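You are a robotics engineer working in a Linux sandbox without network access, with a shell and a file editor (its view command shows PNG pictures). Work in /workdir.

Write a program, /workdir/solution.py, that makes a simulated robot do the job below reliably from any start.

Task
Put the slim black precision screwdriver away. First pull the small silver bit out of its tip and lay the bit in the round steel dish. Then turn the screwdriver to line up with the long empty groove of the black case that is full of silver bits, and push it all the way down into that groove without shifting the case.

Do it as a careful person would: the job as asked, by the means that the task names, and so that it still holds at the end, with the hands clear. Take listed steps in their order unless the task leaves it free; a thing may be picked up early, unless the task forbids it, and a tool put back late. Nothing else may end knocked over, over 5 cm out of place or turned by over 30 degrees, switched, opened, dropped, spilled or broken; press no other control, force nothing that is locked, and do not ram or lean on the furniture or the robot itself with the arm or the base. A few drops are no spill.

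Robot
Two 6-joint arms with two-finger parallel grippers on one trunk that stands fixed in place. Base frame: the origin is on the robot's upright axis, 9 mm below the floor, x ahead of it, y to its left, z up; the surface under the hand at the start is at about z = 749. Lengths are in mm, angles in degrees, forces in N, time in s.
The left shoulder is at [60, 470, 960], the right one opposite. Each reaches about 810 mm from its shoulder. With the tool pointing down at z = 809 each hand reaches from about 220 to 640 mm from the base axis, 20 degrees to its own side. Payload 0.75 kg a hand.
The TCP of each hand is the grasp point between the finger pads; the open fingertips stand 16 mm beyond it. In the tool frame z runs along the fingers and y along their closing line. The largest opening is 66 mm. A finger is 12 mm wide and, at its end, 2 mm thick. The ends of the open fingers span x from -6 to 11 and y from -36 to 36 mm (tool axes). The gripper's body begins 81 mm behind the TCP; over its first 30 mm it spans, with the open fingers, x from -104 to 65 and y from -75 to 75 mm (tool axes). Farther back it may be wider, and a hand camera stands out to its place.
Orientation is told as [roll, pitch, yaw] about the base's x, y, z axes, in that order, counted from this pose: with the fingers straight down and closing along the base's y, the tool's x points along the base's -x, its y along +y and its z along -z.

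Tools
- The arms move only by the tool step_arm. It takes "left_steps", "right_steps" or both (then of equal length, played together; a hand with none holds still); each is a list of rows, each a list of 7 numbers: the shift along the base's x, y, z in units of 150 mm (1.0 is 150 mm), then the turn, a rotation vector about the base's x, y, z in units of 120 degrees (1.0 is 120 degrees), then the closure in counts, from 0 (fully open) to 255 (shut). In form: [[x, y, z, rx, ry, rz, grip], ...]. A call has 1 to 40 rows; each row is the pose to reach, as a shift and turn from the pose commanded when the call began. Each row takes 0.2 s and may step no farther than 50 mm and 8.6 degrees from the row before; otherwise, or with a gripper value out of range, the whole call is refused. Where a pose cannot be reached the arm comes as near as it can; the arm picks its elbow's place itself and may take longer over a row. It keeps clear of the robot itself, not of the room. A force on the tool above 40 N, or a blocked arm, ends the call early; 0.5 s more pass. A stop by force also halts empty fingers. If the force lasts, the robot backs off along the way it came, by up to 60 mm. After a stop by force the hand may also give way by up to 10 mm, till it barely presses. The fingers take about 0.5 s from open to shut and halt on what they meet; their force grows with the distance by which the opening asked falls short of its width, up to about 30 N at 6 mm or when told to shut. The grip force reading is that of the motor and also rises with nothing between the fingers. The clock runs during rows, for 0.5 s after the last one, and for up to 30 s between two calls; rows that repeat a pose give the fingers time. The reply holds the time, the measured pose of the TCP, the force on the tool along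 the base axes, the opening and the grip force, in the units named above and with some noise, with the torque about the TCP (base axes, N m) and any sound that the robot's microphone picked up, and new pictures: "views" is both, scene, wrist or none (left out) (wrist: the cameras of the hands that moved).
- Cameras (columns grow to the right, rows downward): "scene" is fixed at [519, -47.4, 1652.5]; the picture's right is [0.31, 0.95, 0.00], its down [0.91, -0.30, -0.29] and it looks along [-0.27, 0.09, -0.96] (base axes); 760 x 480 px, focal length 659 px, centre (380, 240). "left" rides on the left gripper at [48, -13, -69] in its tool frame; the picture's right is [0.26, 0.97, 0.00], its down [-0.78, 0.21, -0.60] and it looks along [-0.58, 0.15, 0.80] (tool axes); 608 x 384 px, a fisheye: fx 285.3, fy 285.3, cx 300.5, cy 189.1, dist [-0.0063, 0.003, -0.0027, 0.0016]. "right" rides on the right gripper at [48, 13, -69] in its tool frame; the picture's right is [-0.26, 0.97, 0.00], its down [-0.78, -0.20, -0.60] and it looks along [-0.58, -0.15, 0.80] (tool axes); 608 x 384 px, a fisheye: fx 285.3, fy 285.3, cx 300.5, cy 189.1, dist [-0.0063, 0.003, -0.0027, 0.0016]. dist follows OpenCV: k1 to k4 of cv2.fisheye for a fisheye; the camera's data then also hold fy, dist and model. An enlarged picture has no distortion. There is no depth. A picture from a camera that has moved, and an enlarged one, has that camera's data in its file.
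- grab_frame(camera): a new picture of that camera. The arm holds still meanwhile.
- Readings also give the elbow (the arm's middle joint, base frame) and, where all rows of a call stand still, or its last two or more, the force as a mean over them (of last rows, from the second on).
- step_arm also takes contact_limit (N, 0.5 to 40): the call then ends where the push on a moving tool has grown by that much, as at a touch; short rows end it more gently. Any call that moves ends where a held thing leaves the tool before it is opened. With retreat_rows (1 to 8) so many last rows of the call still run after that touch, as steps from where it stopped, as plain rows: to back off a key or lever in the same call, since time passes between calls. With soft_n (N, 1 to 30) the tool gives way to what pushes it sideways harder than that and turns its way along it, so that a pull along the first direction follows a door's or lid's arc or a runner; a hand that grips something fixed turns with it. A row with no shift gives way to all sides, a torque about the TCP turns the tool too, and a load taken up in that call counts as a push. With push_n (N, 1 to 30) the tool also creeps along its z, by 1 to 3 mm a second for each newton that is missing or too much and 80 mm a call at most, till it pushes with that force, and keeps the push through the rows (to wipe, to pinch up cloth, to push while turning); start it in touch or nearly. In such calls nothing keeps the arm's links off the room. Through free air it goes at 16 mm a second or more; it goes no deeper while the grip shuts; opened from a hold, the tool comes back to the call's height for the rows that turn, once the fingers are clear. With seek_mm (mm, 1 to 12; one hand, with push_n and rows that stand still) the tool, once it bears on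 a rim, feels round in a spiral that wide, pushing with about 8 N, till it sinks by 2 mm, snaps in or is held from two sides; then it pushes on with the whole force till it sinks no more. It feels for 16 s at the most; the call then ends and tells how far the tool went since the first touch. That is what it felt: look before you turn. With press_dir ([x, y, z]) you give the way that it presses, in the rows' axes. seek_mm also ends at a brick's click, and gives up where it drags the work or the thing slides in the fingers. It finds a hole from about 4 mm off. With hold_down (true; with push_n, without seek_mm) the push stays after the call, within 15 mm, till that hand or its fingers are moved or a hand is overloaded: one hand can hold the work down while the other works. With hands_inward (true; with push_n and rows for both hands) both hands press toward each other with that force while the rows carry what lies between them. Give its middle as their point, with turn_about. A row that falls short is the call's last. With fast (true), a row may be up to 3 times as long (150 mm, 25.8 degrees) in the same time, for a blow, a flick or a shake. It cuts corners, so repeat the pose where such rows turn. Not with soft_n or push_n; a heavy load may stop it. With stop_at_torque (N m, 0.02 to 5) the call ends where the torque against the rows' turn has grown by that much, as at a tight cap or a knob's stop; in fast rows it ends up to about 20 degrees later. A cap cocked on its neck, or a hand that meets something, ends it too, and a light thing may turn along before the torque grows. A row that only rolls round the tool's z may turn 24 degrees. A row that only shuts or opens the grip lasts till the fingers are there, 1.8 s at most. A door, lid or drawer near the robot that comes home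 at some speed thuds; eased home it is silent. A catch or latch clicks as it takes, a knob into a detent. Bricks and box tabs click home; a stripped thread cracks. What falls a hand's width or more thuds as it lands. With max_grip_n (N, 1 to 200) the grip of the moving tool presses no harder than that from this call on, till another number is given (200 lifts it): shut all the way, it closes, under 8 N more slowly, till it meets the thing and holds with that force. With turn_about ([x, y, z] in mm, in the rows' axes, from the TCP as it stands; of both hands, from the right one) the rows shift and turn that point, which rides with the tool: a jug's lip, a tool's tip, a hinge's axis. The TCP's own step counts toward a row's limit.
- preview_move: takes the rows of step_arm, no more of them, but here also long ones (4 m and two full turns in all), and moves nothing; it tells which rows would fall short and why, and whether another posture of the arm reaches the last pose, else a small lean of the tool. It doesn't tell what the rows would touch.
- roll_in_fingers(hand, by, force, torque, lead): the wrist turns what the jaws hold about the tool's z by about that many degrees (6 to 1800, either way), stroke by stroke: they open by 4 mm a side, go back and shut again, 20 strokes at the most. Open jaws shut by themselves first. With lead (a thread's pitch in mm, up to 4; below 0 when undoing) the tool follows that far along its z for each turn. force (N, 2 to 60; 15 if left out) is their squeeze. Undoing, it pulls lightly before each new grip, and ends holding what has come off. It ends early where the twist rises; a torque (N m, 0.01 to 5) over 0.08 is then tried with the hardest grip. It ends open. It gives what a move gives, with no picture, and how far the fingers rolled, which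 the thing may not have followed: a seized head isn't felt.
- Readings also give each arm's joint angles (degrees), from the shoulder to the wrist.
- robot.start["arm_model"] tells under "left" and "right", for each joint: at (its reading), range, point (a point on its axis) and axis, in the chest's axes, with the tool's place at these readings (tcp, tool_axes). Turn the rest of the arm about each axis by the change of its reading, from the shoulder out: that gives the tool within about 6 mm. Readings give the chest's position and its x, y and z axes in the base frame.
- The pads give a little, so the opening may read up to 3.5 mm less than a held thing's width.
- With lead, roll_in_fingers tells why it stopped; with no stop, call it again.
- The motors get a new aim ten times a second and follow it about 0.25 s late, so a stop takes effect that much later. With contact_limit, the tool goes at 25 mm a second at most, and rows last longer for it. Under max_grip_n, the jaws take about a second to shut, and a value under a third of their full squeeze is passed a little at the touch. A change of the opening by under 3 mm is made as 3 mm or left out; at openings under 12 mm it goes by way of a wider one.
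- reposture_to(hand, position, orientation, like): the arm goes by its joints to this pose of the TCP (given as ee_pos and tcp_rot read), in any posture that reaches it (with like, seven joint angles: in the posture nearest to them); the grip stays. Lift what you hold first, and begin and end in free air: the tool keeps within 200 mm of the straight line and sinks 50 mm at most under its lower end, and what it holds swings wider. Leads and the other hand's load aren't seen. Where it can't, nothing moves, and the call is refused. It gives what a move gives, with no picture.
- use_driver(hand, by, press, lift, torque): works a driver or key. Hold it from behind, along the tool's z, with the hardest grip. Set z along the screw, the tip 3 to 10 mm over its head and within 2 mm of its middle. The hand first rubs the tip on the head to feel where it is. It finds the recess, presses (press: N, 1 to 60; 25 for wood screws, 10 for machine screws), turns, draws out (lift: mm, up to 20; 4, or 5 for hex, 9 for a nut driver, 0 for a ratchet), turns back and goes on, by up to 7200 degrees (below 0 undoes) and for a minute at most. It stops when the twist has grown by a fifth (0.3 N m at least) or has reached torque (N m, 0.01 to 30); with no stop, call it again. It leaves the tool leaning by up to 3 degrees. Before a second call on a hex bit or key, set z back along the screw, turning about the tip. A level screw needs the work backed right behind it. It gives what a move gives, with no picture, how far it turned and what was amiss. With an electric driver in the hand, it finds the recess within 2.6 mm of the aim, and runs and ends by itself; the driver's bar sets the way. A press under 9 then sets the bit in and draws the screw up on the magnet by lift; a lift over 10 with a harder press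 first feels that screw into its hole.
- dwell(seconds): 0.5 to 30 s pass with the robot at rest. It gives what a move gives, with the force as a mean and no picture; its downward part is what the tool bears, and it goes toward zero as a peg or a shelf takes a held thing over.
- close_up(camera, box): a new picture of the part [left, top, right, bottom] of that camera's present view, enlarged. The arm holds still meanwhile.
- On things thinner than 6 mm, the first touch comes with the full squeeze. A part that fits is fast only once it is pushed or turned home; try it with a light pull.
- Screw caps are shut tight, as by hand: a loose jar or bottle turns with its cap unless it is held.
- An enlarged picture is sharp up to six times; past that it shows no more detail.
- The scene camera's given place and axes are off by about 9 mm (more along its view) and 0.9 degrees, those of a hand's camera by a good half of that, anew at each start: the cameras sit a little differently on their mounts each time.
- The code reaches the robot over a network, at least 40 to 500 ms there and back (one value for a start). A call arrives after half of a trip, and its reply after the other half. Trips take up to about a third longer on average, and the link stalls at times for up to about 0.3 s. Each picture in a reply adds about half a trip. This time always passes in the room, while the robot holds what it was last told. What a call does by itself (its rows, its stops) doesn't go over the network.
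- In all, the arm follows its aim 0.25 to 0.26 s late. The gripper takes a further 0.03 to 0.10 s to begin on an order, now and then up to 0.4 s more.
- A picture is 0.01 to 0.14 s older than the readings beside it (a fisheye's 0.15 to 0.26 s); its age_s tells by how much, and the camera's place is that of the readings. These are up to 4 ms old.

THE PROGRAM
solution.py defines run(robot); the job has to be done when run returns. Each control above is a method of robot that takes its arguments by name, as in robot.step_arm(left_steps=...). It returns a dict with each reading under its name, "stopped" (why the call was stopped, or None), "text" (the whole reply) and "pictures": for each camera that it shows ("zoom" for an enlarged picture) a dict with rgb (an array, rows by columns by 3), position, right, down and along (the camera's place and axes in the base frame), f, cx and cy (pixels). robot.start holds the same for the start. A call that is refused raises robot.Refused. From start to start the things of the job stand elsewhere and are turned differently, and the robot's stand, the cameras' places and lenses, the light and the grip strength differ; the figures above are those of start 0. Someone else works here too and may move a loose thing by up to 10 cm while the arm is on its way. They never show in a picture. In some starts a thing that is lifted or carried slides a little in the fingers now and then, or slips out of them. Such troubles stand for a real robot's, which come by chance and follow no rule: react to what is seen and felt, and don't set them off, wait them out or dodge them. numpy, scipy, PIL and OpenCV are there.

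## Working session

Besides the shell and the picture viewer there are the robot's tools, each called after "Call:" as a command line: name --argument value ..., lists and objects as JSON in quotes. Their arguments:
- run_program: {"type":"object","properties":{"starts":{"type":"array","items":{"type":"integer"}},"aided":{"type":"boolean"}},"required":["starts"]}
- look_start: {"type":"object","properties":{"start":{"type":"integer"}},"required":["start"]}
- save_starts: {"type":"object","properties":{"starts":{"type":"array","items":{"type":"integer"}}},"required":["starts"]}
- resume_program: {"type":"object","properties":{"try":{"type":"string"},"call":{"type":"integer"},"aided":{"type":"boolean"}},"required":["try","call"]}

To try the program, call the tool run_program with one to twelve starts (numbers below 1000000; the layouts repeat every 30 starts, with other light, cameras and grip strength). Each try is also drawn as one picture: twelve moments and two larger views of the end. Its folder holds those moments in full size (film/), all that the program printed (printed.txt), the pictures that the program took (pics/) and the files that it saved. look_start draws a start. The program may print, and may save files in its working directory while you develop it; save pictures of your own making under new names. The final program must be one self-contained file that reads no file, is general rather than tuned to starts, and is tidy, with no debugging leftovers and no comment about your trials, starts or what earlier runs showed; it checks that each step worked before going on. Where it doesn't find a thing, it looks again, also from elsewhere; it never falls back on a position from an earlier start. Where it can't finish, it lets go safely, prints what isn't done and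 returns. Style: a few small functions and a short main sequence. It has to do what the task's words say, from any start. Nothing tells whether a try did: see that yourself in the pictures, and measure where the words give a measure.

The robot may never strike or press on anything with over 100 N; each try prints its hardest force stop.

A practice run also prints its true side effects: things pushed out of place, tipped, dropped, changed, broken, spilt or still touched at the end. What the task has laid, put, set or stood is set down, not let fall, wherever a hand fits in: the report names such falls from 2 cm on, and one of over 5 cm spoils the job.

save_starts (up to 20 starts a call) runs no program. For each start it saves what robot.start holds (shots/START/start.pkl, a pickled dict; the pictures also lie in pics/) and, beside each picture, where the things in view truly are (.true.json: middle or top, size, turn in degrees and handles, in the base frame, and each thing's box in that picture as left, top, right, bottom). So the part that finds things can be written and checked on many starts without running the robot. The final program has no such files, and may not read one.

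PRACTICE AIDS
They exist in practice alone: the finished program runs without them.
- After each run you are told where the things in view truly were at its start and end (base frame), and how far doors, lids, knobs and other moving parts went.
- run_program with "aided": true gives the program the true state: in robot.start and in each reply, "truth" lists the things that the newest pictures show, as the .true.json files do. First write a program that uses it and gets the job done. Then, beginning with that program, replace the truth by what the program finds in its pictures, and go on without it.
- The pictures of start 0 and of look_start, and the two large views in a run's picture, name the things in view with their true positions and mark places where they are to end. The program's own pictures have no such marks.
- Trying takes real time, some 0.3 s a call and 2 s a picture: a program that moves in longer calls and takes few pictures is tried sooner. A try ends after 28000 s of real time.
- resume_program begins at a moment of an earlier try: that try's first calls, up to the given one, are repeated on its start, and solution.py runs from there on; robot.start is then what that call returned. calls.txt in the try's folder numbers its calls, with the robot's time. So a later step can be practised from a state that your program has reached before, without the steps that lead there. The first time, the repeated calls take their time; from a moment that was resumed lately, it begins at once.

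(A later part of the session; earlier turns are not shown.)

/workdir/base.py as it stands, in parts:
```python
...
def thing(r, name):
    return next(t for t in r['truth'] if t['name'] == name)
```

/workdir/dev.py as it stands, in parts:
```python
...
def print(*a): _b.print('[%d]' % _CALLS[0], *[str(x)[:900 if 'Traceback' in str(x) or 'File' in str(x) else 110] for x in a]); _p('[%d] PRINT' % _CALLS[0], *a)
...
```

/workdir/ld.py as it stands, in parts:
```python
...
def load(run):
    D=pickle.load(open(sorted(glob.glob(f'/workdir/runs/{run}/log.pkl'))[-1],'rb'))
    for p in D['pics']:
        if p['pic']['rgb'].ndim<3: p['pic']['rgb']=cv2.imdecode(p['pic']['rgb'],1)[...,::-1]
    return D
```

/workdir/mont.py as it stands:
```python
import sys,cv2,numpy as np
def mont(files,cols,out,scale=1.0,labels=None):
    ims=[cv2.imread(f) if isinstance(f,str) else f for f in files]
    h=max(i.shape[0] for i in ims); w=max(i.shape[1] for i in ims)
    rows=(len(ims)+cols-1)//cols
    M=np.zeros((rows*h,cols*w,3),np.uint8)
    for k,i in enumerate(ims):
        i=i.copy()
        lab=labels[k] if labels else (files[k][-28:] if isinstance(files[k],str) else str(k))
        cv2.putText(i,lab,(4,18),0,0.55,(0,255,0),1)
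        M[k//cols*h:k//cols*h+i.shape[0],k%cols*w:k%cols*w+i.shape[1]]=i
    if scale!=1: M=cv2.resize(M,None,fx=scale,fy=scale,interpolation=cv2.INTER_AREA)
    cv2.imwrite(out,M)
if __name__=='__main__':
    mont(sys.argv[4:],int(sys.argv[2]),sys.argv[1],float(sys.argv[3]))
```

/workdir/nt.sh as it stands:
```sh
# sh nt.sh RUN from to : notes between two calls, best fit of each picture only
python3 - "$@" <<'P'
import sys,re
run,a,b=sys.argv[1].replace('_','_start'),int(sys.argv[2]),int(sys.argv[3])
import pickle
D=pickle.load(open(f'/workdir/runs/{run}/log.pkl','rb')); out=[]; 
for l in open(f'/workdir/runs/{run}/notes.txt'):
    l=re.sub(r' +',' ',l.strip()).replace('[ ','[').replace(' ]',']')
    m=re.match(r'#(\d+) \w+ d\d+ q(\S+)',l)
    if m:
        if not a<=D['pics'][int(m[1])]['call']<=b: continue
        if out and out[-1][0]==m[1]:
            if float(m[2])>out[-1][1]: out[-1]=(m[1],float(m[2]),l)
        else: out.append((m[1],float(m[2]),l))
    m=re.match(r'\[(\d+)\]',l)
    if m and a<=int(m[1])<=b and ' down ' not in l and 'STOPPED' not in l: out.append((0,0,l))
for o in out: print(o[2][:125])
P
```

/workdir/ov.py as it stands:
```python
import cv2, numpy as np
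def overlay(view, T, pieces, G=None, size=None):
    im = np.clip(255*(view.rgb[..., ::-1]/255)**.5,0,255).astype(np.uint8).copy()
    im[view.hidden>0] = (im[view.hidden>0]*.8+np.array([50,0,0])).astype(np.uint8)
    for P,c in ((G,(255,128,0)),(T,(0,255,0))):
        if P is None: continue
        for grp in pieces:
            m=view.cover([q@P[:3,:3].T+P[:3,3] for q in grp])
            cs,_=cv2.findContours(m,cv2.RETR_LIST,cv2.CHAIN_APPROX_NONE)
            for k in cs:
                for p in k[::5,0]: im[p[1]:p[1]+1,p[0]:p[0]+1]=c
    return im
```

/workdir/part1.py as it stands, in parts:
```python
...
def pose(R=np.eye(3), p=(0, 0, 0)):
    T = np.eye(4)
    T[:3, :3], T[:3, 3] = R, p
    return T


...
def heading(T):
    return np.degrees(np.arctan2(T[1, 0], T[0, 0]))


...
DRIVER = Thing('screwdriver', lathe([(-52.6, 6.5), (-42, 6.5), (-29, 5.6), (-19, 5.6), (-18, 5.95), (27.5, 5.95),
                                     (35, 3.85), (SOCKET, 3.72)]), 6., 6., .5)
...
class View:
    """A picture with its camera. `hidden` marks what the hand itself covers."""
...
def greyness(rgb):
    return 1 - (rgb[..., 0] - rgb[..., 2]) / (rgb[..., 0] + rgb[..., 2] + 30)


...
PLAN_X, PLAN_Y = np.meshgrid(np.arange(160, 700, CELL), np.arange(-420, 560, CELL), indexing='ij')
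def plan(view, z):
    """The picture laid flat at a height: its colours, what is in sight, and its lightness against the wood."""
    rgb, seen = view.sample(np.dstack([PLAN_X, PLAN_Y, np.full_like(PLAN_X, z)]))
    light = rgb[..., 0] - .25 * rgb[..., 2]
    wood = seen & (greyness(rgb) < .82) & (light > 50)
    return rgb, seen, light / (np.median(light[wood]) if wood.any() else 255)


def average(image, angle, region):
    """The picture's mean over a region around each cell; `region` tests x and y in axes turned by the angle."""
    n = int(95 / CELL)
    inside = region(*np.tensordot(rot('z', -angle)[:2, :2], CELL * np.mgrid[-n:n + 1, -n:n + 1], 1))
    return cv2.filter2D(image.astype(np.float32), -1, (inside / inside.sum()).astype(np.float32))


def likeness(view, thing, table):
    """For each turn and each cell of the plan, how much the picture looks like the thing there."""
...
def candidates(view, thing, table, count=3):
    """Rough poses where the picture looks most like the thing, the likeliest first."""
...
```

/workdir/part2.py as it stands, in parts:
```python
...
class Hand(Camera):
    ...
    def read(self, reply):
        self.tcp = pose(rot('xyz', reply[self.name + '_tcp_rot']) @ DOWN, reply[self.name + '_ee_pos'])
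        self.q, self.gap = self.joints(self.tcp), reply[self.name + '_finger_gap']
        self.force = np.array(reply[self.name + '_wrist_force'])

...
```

```bash
cd /workdir && cat sh2.py ld.py; python3 - <<'P'
import pickle
for r,a,b in (('031_start36',238,262),('031_start42',280,300),('031_start42',392,418)):
    D=pickle.load(open(f'runs/{r}/log.pkl','rb'))
    print(r,[(i,p['call'],[l['kw'].get('camera')[0]+l['fn'][0] for l in D['log'] if l.get('call')==p['call']]) for i,p in enumerate(D['pics']) if a<=p['call']<=b])
P
```

```text
# python3 sh2.py RUN cols scale n n n ...   (pictures by number, with the best fit drawn)
import sys,pickle,glob
exec(open('part1.py').read())
from ld import load
from ov import overlay
from mont import mont
ims=[];lab=[];D=None
for a in sys.argv[3:]:
    if '_' in a: run=a; D=load(a.replace('_','_start') if 'start' not in a else a); continue
    for n in (range(int(a.split('-')[0]),int(a.split('-')[1])+1) if '-' in a else [int(a)]):
        if n>=len(D['pics']): continue
        v=View(D['pics'][n]['pic']); F=[e for e in D['log'] if e.get('n')==n]
        if F:
            e=max(F,key=lambda e:e['q']); v.hidden=np.unpackbits(e['hidden'])[:v.hidden.size].reshape(v.hidden.shape)
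            th={'screwdriver':[DRIVER.shape],'front':[DRIVER.shape],'case':[CASE.shape,GROOVE,CASE_TOP],'dish':[DISH.shape]}.get(e['thing'],[])
            ims.append(overlay(v,e['T'],th)); lab.append('%s #%d q%.2f'%(run[-3:],n,e['q']))
        else: ims.append(overlay(v,None,[])); lab.append('%s #%d'%(run[-3:],n))
S=int(float(sys.argv[2]))
out=[]
for i in ims:
    k=S/max(i.shape[:2]); out.append(cv2.resize(i,None,fx=k,fy=k,interpolation=cv2.INTER_AREA))
mont(out,int(sys.argv[1]),'v/a.png',1,lab)
import pickle,cv2,glob
def load(run):
    D=pickle.load(open(sorted(glob.glob(f'/workdir/runs/{run}/log.pkl'))[-1],'rb'))
    for p in D['pics']:
        if p['pic']['rgb'].ndim<3: p['pic']['rgb']=cv2.imdecode(p['pic']['rgb'],1)[...,::-1]
    return D
031_start36 [(53, 242, ['sc']), (54, 244, ['sg']), (55, 245, ['sc']), (56, 249, ['rg']), (57, 250, ['rc']), (58, 251, ['rc']), (59, 252, ['rc']), (60, 253, ['rc']), (61, 255, ['rg']), (62, 256, ['rc']), (63, 257, ['rc']), (64, 258, ['rc']), (65, 260, ['rg']), (66, 261, ['rc'])]
031_start42 [(60, 284, ['sc']), (61, 286, ['sg']), (62, 287, ['sc']), (63, 292, ['lg']), (64, 293, ['lc']), (65, 294, ['lc']), (66, 299, ['lg']), (67, 300, ['lc'])]
031_start42 [(96, 396, ['sc']), (97, 398, ['sg']), (98, 399, ['sc']), (99, 400, ['sc']), (100, 401, ['sc']), (101, 403, ['lg']), (102, 404, ['lc']), (103, 405, ['lc']), (104, 410, ['lg']), (105, 411, ['lc']), (106, 412, ['lc']), (107, 413, ['lc']), (108, 414, ['lc']), (109, 416, ['lg']), (110, 417, ['lc'])]
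```

```bash
cd /workdir && python3 sh2.py 3 430 031_36 54 55 031_42 63 64 96 97
```

```text
(no output)
```

View /workdir/v/a.png

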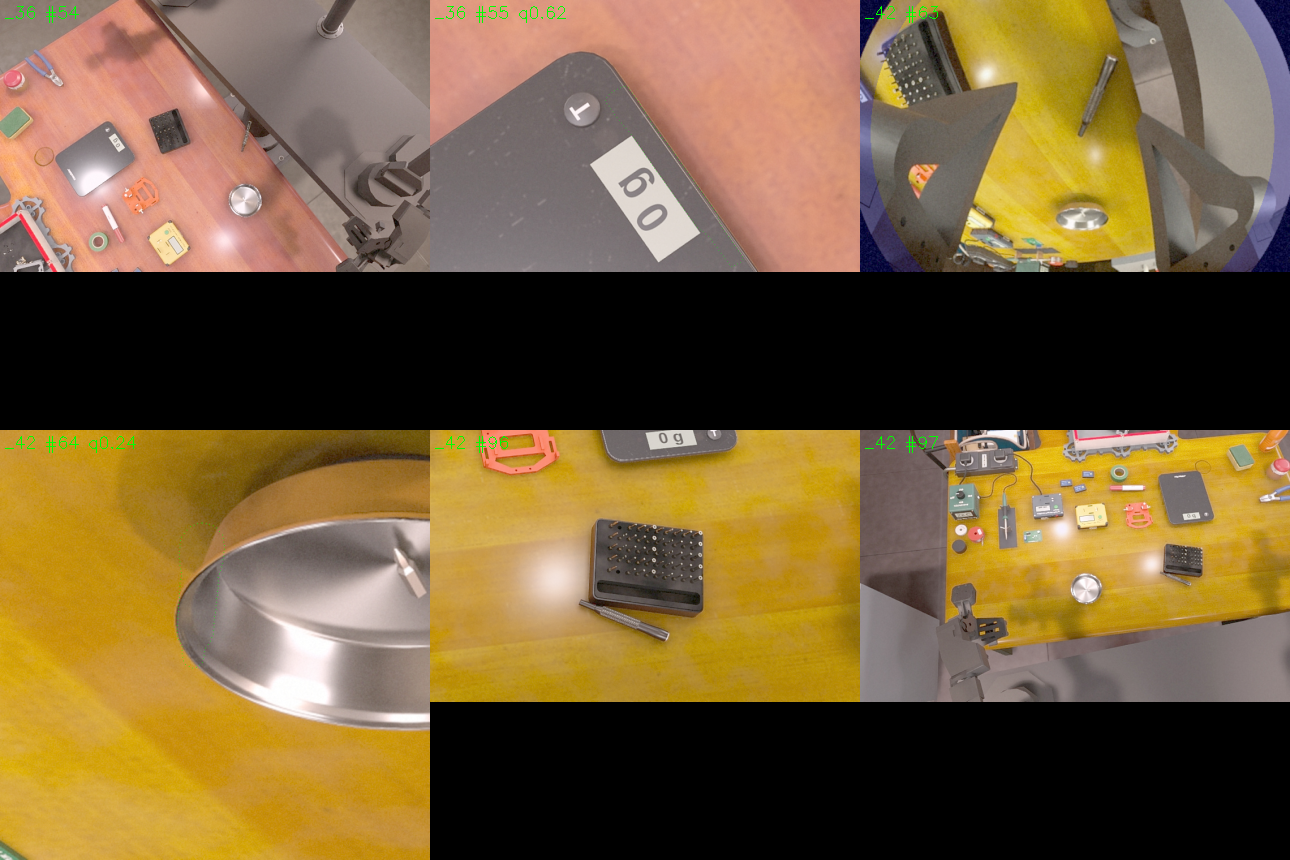

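```bash
cd /workdir && cat > t26.py <<'P'
exec(open('part1.py').read())
from ld import load
np.set_printoptions(precision=2,suppress=True)
from mont import mont
ims=[]
for run,n,table in (('031_start36',54,740),('031_start42',63,748),('031_start42',97,740)):
    D=load(run); v=View(D['pics'][n]['pic'])
    S=np.array(likeness(v,DRIVER,table)).max(0)
    print(run,n,[(c[:2,3].round(),round(heading(c)),S[int(round((c[0,3]-160)/1.5)),int(round((c[1,3]+420)/1.5))].round(2)) for c in candidates(v,DRIVER,table,6)])
    rgb,seen,light=plan(v,table+6)
    ims+= [np.uint8(rgb*seen[...,None]),np.uint8(np.dstack([S.clip(0,1)*255]*3))]
mont(ims,2,'v/a.png',1,['']*6)
P
python3 t26.py; sh nt.sh 031_42 100 175 | grep -v "bit \["; grep -n "^\[14[0-5]\]" runs/031_start42/notes.txt | cut -c1-260;  grep -n "^\[1[45][0-9]\]" runs/031_start31/notes.txt | cut -c1-200
```

```text
031_start36 54 [(array([ 556., -224.]), 90, np.float32(0.52)), (array([ 697., -120.]), 0, np.float32(0.41)), (array([ 187., -336.]), 90, np.float32(0.4)), (array([604., 159.]), 90, np.float32(0.32)), (array([356., 189.]), 155, np.float32(0.31))]
031_start42 63 [(array([498., 310.]), 65, np.float32(0.42)), (array([406., 363.]), 65, np.float32(0.35)), (array([698., 494.]), 90, np.float32(0.35)), (array([690., 237.]), 65, np.float32(0.34))]
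031_start42 97 [(array([610., 132.]), 85, np.float32(0.47)), (array([ 560., -274.]), 95, np.float32(0.34)), (array([427., 226.]), 135, np.float32(0.33)), (array([691., 284.]), 80, np.float32(0.32))]
#26 front d2 q0.98 [325.4 14.9 815.8] [-0.2 0. -1.4] [-0.1 0. 0.1]
[102] at pinch [58.9 -0. -4.8] want [58.5 0. -4.5]
[103] pinched 3.0
[104] SOUND heard: pop
#27 front d6 q0.91 [323. 16.2 815.2] [-2.4 1.3 -4.2] [-0. 0. -0.1]
[105] pulled 3.0 [85.8 -0.9 -5.5]
[105] == done pull_bit
[108] PRINT lay_bit: forced drop 0.45
#29 dish d12 q1.00 [371. 207.1 740.] [-4.3 -4. -22.8] [2.1 0.8 -0.]
#30 dish d5 q1.00 [373. 207. 740.1] [2. -0.1 0.1] [0.9 -0. -0.]
[134] TRUE [('precision', [347.0, -326.0, 865.0], 89), ('steel par', [386.0, 207.0, 762.0], 0), ('cross-hea', [356.0, 146.0, 
[143] TRUE [('precision', [347.0, -326.0, 865.0], 89), ('steel par', [386.0, 207.0, 762.0], 0), ('cross-hea', [356.0, 146.0, 
[145] PRINT lay_bit: the left arm was stopped: stopped in row 2 (left hand): the force on the tool passed its limit at 40 N (
#37 dish d12 q1.00 [371.5 206.2 739.7] [-1.5 -2.3 -8.2] [1.6 0.4 0.1]
#38 dish d6 q1.00 [373. 206.9 740.3] [1.5 0.7 0.6] [0.9 0.1 -0.]
106:[140]    down 0 -3.44 0.13 [ 2.7 -6.2  8.3]
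107:[141]    down 3 -0.13 3.01 [ 4.7 -8.6 13.2]
108:[142]    down 6 0.08 6.09 [ 5.6 -9.2 16.5]
109:[143] TRUE [('precision', [347.0, -326.0, 865.0], 89), ('steel par', [386.0, 207.0, 762.0], 0), ('cross-hea', [356.0, 146.0, 750.0], 90)]
110:[145] STOPPED stopped in row 2 (left hand): the force on the tool passed its limit at 40 N (the readings are from after the stop); the commanded pose is now the measured one
111:[145] PRINT lay_bit: the left arm was stopped: stopped in row 2 (left hand): the force on the tool passed its limit at 40 N (the readings are from after the stop); the commanded pose is now the measured one
99:[140]    down 6 -3.5 1.5 [ 2.8 -3.7  5.8]
100:[141]    down 9 -1.1 3.4 [ 6.1 -8.6 13. ]
101:[142]    down 12 0.02 6.42 [ 5.8 -7.2 17.7]
102:[143] TRUE [('precision', [347.0, -324.0, 857.0], 88), ('steel par', [342.0, 250.0, 752.0], 0), ('cross-hea', [355.0, 164.0, 739.0], 90)]
103:[145]    #34 bit [ 0.2  1.7 19.8  5.7 69.8] 0.18 0.76 0.94
104:[148]    down -3 -2.08 0.82 [-0.8 -0.2  4.4]
105:[149]    down 0 -2.92 0.9 [ 2.1 -4.5  5.9]
106:[150]    down 3 -0.58 3.32 [ 5.7 -6.8 14.6]
107:[151]    down 6 0.02 6.34 [ 7.1 -6.4 18. ]
108:[152] TRUE [('precision', [347.0, -324.0, 857.0], 88), ('steel par', [342.0, 250.0, 752.0], 0), ('cross-hea', [355.0, 164.0, 739.0], 90)]
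109:[153] STOPPED stopped in row 2 (left hand): the force on the tool passed its limit at 51 N (the readings are from after the stop); the commanded pose is now the measured one
```

View /workdir/v/a.png

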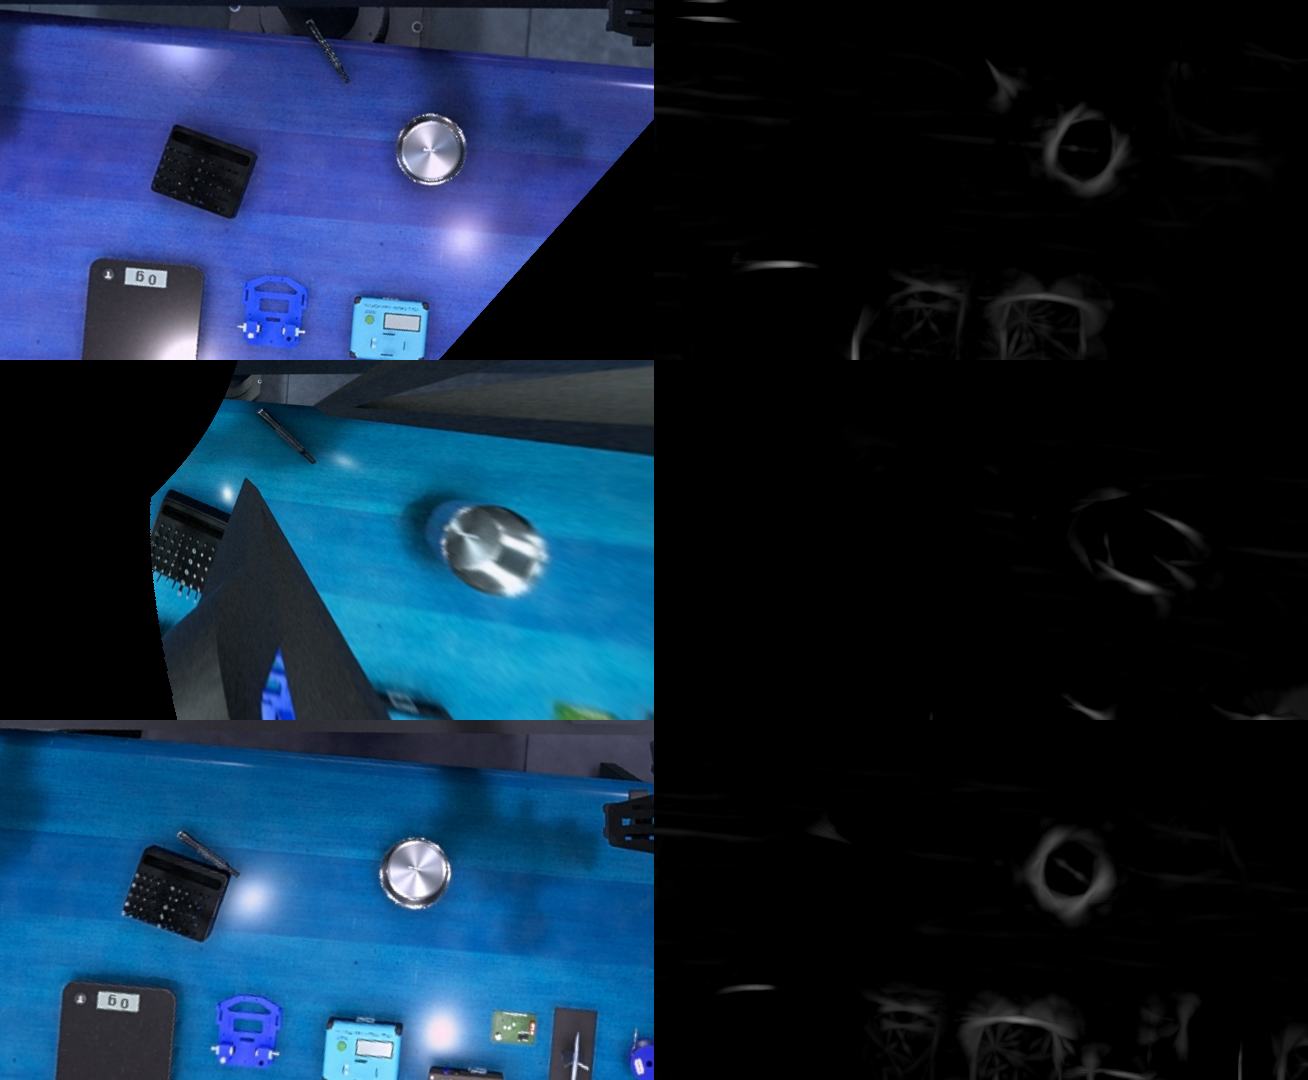

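```bash
cd /workdir && python3 - <<'P'
import pickle
for r,a,b in (('031_start42',141,148),('031_start31',150,156)):
    D=pickle.load(open(f'runs/{r}/log.pkl','rb'))
    for l in D['log']:
        if 'call' in l and a<=l['call']<=b and 'left_ee_pos' in l['r']:
            x=l['r']; print(l['call'],l['fn'],x['time_s'],x['left_ee_pos'],x['left_tcp_rot'],x['left_wrist_force'],x['left_finger_gap'],x['left_grip_force'],len(l['kw'].get('left_steps',[])))
P
ls shots | wc -l; ls runs | sed 's/_.*//' | uniq -c | tr '\n' ' '; ls shots/3 shots/3/pics; ls t*.py; python3 - <<'P'
import pickle,glob,numpy as np
# real slips: when do they come?
for f in sorted(glob.glob('/workdir/runs/*/log.pkl')):
    try: D=pickle.load(open(f,'rb'))
    except Exception: continue
    if not isinstance(D,dict) or 'log' not in D: continue
    L=[l for l in D['log'] if 'call' in l and 'r' in l]
    for i,l in enumerate(L):
        s=l['r'].get('stopped')
        if s and 'left the tool' in s:
            h='left' if 'left hand' in s else 'right'
            prev=[m for m in L[:i] if h+'_ee_pos' in m['r']][-1]['r']
            print(f.split('/')[-2],l['call'],h,s[:18],len(l['kw'][h+'_steps']),prev[h+'_ee_pos'],l['r'][h+'_ee_pos'])
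P
```

```text
141 step_arm 198.7 [362.0, 153.1, 767.2] [0.2, -15.2, 54.3] [4.7, -8.6, 13.2] 24.3 0.9 3
142 step_arm 199.9 [361.9, 153.1, 767.3] [-0.1, -15.3, 54.4] [5.6, -9.2, 16.5] 24.3 1.4 3
144 step_arm 202.0 [360.2, 153.6, 767.0] [0.2, -15.3, 54.0] [-5.7, 5.9, -3.1] 3.0 33.0 6
145 step_arm 203.0 [360.4, 152.3, 769.6] [0.1, -15.2, 54.2] [3.1, -5.3, 0.3] 0.0 23.7 5
146 dwell 204.6 [360.4, 152.3, 769.6] [0.1, -15.2, 54.2] [2.6, -5.4, 0.5] 0.0 23.6 0
147 step_arm 206.7 [360.8, 152.4, 769.7] [0.1, -15.3, 54.1] [0.4, -1.3, -0.5] 4.2 0.1 6
148 step_arm 208.6 [362.7, 151.4, 855.4] [0.4, -15.7, 54.3] [-0.3, 2.0, -8.8] 4.2 0.1 6
150 step_arm 209.1 [357.0, 168.9, 752.8] [-0.2, 0.0, 69.9] [5.7, -6.8, 14.6] 24.5 1.9 3
151 step_arm 210.4 [357.0, 169.0, 752.8] [-0.5, 0.1, 69.9] [7.1, -6.4, 18.0] 24.7 1.9 3
153 step_arm 211.5 [350.4, 171.2, 752.6] [0.5, -0.1, 69.8] [-3.4, 4.0, 0.2] 3.8 0.8 6
154 step_arm 213.1 [343.4, 156.9, 806.9] [1.1, -0.5, 69.9] [4.2, -3.9, -7.5] 2.9 31.6 5
155 step_arm 215.6 [346.4, 296.9, 806.8] [-0.2, 30.2, 81.8] [3.2, -1.7, 4.7] 2.9 31.0 9
40
      1 003       2 004       1 005       1 006       2 007       1 008       1 009       1 010       1 011       2 012       1 013       1 014       1 015       3 016       1 017       1 018       1 019       1 020       1 021       1 022       1 023       3 024       4 025       3 026      12 027       8 028       5 029       1 030       5 031 shots/3:
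pics
start.pkl

shots/3/pics:
000_left.json
000_left.png
000_left.true.json
000_right.json
000_right.png
000_right.true.json
000_scene.json
000_scene.png
000_scene.true.json
t1.py
t10.py
t11.py
t12.py
t13.py
t14.py
t15.py
t16.py
t17.py
t18.py
t19.py
t2.py
t20.py
t21.py
t22.py
t23.py
t24.py
t25.py
t26.py
t3.py
t4.py
t5.py
t6.py
t7.py
t8.py
t9.py
010_start1 32 right stopped in row 5 ( 5 [467.3, 7.4, 759.0] [466.8, 8.4, 820.1]
011_start1 12 right stopped in row 4 ( 4 [463.7, -0.3, 761.7] [464.0, 0.7, 773.1]
012_start1 32 right stopped in row 5 ( 5 [468.3, 6.2, 759.1] [468.9, 8.2, 820.5]
015_start1 35 right stopped in row 5 ( 5 [467.3, 6.2, 758.3] [466.3, 6.7, 816.6]
015_start1 87 left stopped in row 6 ( 18 [404.7, 186.0, 909.8] [350.9, 296.0, 935.2]
016_start0 33 right stopped in row 5 ( 5 [436.5, 29.7, 767.4] [436.4, 27.8, 820.1]
016_start0 49 right stopped in row 5 ( 5 [429.3, 58.8, 767.3] [428.7, 56.6, 818.9]
016_start0 64 right stopped in row 5 ( 5 [424.7, 56.9, 767.1] [423.9, 53.6, 820.6]
016_start2 64 right stopped in row 5 ( 5 [320.8, 61.9, 761.0] [320.3, 63.6, 818.3]
016_start2 112 left stopped in row 3 ( 3 [415.3, 397.1, 770.5] [416.2, 397.4, 768.8]
017_start0 8 right stopped in row 2 ( 2 [433.0, 23.5, 785.2] [434.1, 25.1, 798.1]
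019_start0 22 right stopped in row 5 ( 5 [437.5, 27.2, 767.4] [436.3, 25.2, 817.6]
019_start0 40 right stopped in row 5 ( 5 [443.3, 31.3, 767.3] [441.3, 30.1, 819.2]
020_start0 69 left stopped in row 5 ( 5 [346.1, 14.5, 766.6] [345.1, 14.3, 825.5]
026_start13 41 left stopped in row 4 ( 4 [486.6, -11.2, 766.7] [486.3, -13.0, 809.7]
026_start13 104 right stopped in row 12  18 [345.2, 9.5, 809.5] [347.2, 8.7, 830.3]
026_start13 155 right stopped in row 8 ( 17 [345.7, 5.6, 854.9] [351.7, -157.5, 869.4]
027_start48 37 left stopped in row 4 ( 4 [487.5, 139.6, 750.7] [489.7, 137.4, 797.2]
028_start1 63 left stopped in row 4 ( 11 [374.2, 118.5, 823.5] [361.6, 203.6, 838.4]
028_start2 81 right stopped in row 4 ( 4 [317.3, 56.4, 760.6] [317.5, 58.3, 807.5]
028_start2 124 left stopped in row 12  12 [320.1, 132.9, 819.1] [329.6, 156.7, 825.9]
028_start2 155 right stopped in row 7 ( 18 [309.8, 45.0, 843.4] [323.5, -93.8, 860.1]
028_start2 235 right stopped in row 4 ( 4 [331.9, -57.7, 758.9] [332.7, -56.4, 807.3]
028_start2 298 right stopped in row 4 ( 4 [305.5, 56.1, 762.3] [306.1, 58.1, 807.4]
028_start2 320 right stopped in row 4 ( 4 [304.0, 55.4, 761.0] [304.4, 53.0, 807.3]
028_start2 345 right stopped in row 4 ( 4 [297.7, 48.6, 761.5] [298.2, 49.5, 809.5]
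028_start49 93 left stopped in row 6 ( 8 [335.9, 134.4, 817.1] [308.6, 242.7, 839.5]
029_start31 106 left stopped in row 5 ( 12 [360.4, 79.5, 827.3] [366.1, 91.1, 826.2]
029_start42 38 right stopped in row 4 ( 4 [481.8, -5.5, 765.8] [481.8, -6.0, 810.9]
031_start42 392 right stopped in row 8 ( 12 [329.4, -14.1, 812.2] [371.7, -148.9, 861.4]
```

```bash
cd /workdir && cat > t27.py <<'P'
import glob,pickle,os,sys
exec(open('part1.py').read())
from ld import load
np.set_printoptions(precision=2,suppress=True,linewidth=200)
if not os.path.exists('wide.pkl'):
    S=[]
    for f in sorted(glob.glob('runs/02[6-9]*')+glob.glob('runs/031*')):
        run=f.split('/')[1]; D=load(run)
        fn={l['call']:l for l in D['log'] if 'call' in l}
        got={}
        for e in D['log']:
            if e.get('thing')=='screwdriver' and np.isscalar(e['doubt']) and e['doubt']==12 and e['q']>.8:
                n=e['n']
                while fn[D['pics'][n]['call']]['fn']!='grab_frame': n-=1
                got[n]=e['T'],e['guess']
        for n,(T,g) in got.items(): S.append((run,n,D['pics'][n]['pic'],T))
    for run,n,T in (('031_start36',54,pose(p=(236,83,743))),('031_start42',63,pose(p=(270,5,754))),('031_start42',97,pose(p=(368,-102,754)))):
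        S.append((run+'!',n,load(run)['pics'][n]['pic'],T))
    pickle.dump(S,open('wide.pkl','wb'))
S=pickle.load(open('wide.pkl','rb'))
if len(sys.argv)>1: exec(open(sys.argv[1]).read())
out={0:[],1:[]}
for run,n,pic,T in S:
    v=View(pic); table=740
    e=v.pose[:3,3]; p=e+(T[:3,3]-e)*(table+6-e[2])/(T[2,3]-e[2])
    sc=np.array(likeness(v,DRIVER,table)).max(0); d=np.hypot(PLAN_X-p[0],PLAN_Y-p[1])
    true=sc[d<30].max(); off=d[d<30][sc[d<30].argmax()]; sc[d<60]=0; false=sc.max()
    out[int(v.fisheye)].append((true,false,off))
    if true<false+.1 or '!' in run: print(run,n,v.fisheye,'%.2f %.2f %.0f'%(true,false,off))
for k in out: a=np.array(out[k]); print(k,len(a),np.percentile(a,[0,10,50,90,100],axis=0).T)
P
python3 t27.py
cat > lk1.py <<'P'
def likeness(view, thing, table):
    rgb, seen, light = plan(view, table + thing.seen_at)
    lit = seen & (light > .7)
    wood = np.median(greyness(rgb)[lit]) if lit.any() else .5
    grey = np.clip((greyness(cv2.GaussianBlur(rgb,(0,0),.7)) - wood) / (.93 - wood), 0, 1)
    around = cv2.morphologyEx(cv2.GaussianBlur(light, (0, 0), 1), cv2.MORPH_CLOSE, np.ones((15, 15), np.uint8))
    dark = np.clip((1 - light / np.maximum(around, .2)) * 1.6, 0, 1)
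    busy = np.maximum(dark, grey * (light < 1)) * seen
    like = np.maximum(dark, light < .3) * np.clip(2 * grey, 0, 1) * seen
    return [average(like, a, lambda x, y: (abs(x) < 50) & (abs(y) < 4))
            - 1.2 * average(busy, a, lambda x, y: (abs(x) < 55) & (abs(abs(y) - 14) < 4))
            - .3 * average(busy, a, lambda x, y: (abs(abs(x) - 78) < 8) & (abs(y) < 6)) for a in range(0, 180, 5)]
P
python3 t27.py lk1.py
```

```text
026_start11 3 False 0.82 0.73 1
026_start13 78 True 0.14 0.56 30
026_start13 102 True 0.16 0.42 29
026_start13 126 True 0.14 0.22 29
026_start13 150 True 0.17 0.38 29
026_start13 198 True 0.15 0.48 30
026_start13 222 True 0.11 0.53 30
027_start32 12 True 0.67 0.67 4
027_start45 3 False 0.77 0.71 3
029_start31 3 False 0.81 0.71 2
029_start42 34 True 0.69 0.62 7
031_start31 3 False 0.81 0.71 2
031_start31 41 False 0.66 0.70 4
031_start31 53 False 0.56 0.71 4
031_start31 56 True 0.67 0.59 3
031_start42 85 True -0.04 0.39 30
031_start46 112 True 0.18 0.36 14
031_start36! 54 False 0.20 0.52 29
031_start42! 63 True -0.03 0.41 30
031_start42! 97 False 0.01 0.47 30
0 41 [[ 0.01  0.65  0.78  0.85  0.87]
 [ 0.32  0.44  0.52  0.71  0.73]
 [ 0.37  0.82  2.06  4.86 29.94]]
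1 95 [[-0.04  0.55  0.79  0.85  0.89]
 [ 0.2   0.38  0.52  0.61  0.71]
 [ 0.23  0.83  2.16 12.   29.97]]
026_start11 12 True 0.62 0.62 1
026_start13 12 True 0.61 0.53 1
026_start13 78 True 0.25 0.54 29
026_start13 102 True 0.26 0.46 23
026_start13 126 True 0.30 0.47 10
026_start13 150 True 0.28 0.52 10
026_start13 198 True 0.27 0.51 23
026_start13 222 True 0.17 0.56 29
027_start32 12 True 0.48 0.61 2
027_start33 12 True 0.57 0.53 6
027_start36 12 True 0.55 0.67 1
027_start36 17 True 0.66 0.59 3
027_start37 12 True 0.47 0.61 3
027_start37 16 True 0.62 0.52 2
027_start39 18 True 0.60 0.59 1
027_start42 12 True 0.53 0.46 1
027_start44 12 True 0.56 0.47 2
027_start45 12 True 0.50 0.53 2
027_start46 3 False 0.72 0.80 2
027_start46 12 True 0.41 0.39 2
027_start47 16 True 0.53 0.46 3
027_start47 22 True 0.72 0.66 2
027_start48 12 True 0.65 0.57 4
027_start48 16 True 0.56 0.63 1
027_start48 21 True 0.37 0.51 14
028_start0 12 True 0.55 0.60 2
028_start2 12 True 0.54 0.52 1
028_start49 17 True 0.63 0.63 1
028_start51 12 True 0.57 0.52 1
028_start52 12 True 0.50 0.47 4
028_start53 12 True 0.40 0.51 1
029_start36 13 True 0.57 0.68 1
029_start36 18 True 0.64 0.58 3
029_start36 30 True 0.58 0.58 1
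029_start42 13 True 0.54 0.44 1
029_start42 34 True 0.62 0.59 7
029_start46 3 False 0.72 0.80 2
029_start46 22 True 0.54 0.48 1
029_start46 31 False 0.69 0.80 3
029_start51 13 True 0.56 0.51 1
031_start31 41 False 0.54 0.50 3
031_start31 53 False 0.49 0.50 5
031_start31 56 True 0.53 0.53 2
031_start36 13 True 0.55 0.64 1
031_start36 17 True 0.53 0.64 2
031_start36 43 False 0.59 0.50 9
031_start36 45 True 0.54 0.67 3
031_start36 49 True 0.55 0.59 2
031_start42 13 True 0.54 0.46 1
031_start42 17 True 0.54 0.53 4
031_start42 92 True 0.53 0.48 3
031_start46 3 False 0.72 0.80 2
031_start46 13 True 0.39 0.38 2
031_start46 40 True 0.72 0.64 1
031_start46 112 True -0.00 0.50 30
031_start51 13 True 0.58 0.51 1
031_start36! 54 False 0.26 0.49 13
031_start42! 63 True 0.64 0.37 16
031_start42! 97 False 0.15 0.41 29
0 41 [[ 0.15  0.58  0.69  0.79  0.84]
 [ 0.34  0.37  0.44  0.62  0.8 ]
 [ 0.67  1.34  1.89  5.04 29.32]]
1 95 [[-0.    0.4   0.62  0.78  0.83]
 [ 0.37  0.44  0.52  0.62  0.68]
 [ 0.26  0.69  1.72  9.58 29.7 ]]
```

```bash
cd /workdir && cat > lk1.py <<'P'
def likeness(view, thing, table):
    rgb, seen, light = plan(view, table + thing.seen_at)
    lit = seen & (light > .7)
    wood = np.median(greyness(rgb)[lit]) if lit.any() else .5
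    grey = np.clip((greyness(rgb) - wood) / (.93 - wood), 0, 1)
    around = cv2.morphologyEx(cv2.GaussianBlur(light, (0, 0), 1), cv2.MORPH_CLOSE, np.ones((15, 15), np.uint8))
    like = np.clip((1 - light / np.maximum(around, .25)) * 1.6, 0, 1) * (around > .25) * seen
    busy = np.maximum(like, (light < .6) * grey) * seen
    return [average(like, a, lambda x, y: (abs(x) < 50) & (abs(y) < 4))
            - 1.2 * average(busy, a, lambda x, y: (abs(x) < 55) & (abs(abs(y) - 15) < 4))
            - .3 * average(busy, a, lambda x, y: (abs(abs(x) - 78) < 8) & (abs(y) < 6)) for a in range(0, 180, 5)]
P
python3 t27.py lk1.py | grep -v 026_start13; python3 - <<'P'
import glob,pickle,numpy as np
# quality of accepted finds
for name in ('screwdriver','case','dish'):
  for cam in ('scene','hand'):
    Q=[]
    for f in sorted(glob.glob('runs/02[78]*/log.pkl')+glob.glob('runs/031*/log.pkl')):
        D=pickle.load(open(f,'rb')); fn={l['call']:l for l in D['log'] if 'call' in l}; B={}
        for e in D['log']:
            if e.get('thing')==name and np.isscalar(e['doubt']) and e['doubt']==12 and (fn[D['pics'][e['n']]['call']]['kw']['camera']=='scene')==(cam=='scene'): B[e['n']]=max(B.get(e['n'],0),e['q'])
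        Q+=list(B.values())
    print(name,cam,np.histogram(Q,np.arange(.4,1.06,.05))[0])
P
```

```text
027_start32 12 True 0.68 0.70 4
027_start47 16 True 0.67 0.62 2
028_start2 53 True 0.67 0.58 3
029_start36 30 True 0.71 0.63 3
029_start42 13 True 0.72 0.62 4
029_start42 34 True 0.70 0.70 7
031_start31 53 False 0.57 0.56 4
031_start31 56 True 0.68 0.67 3
031_start42 17 True 0.70 0.61 4
031_start42 85 True 0.41 0.37 11
031_start46 112 True 0.13 0.36 26
031_start36! 54 False 0.33 0.55 13
031_start42! 63 True 0.41 0.35 16
031_start42! 97 False 0.13 0.50 9
0 41 [[ 0.13  0.66  0.78  0.85  0.88]
 [ 0.34  0.49  0.54  0.61  0.7 ]
 [ 0.37  0.82  2.06  4.86 12.98]]
1 95 [[ 0.13  0.55  0.8   0.85  0.9 ]
 [ 0.25  0.37  0.54  0.63  0.75]
 [ 0.23  0.83  2.06 10.65 29.45]]
screwdriver scene [ 2  0  3 18  5  0  0  0  0  0  0 21  9]
screwdriver hand [67 28 39 20 15  7  4  3  3  7 11 45  1]
case scene [ 0  0  0  0  0  0  0  0  0  1  1 18  5]
case hand [ 9  7  0  0  0  0  1  1  6  4 15 15  0]
dish scene [ 0  0  0  0  0  0  0  0  0  0  0  0 25]
dish hand [ 0  0  0  0  0  0  0  0  0  0  0  8 26]
```

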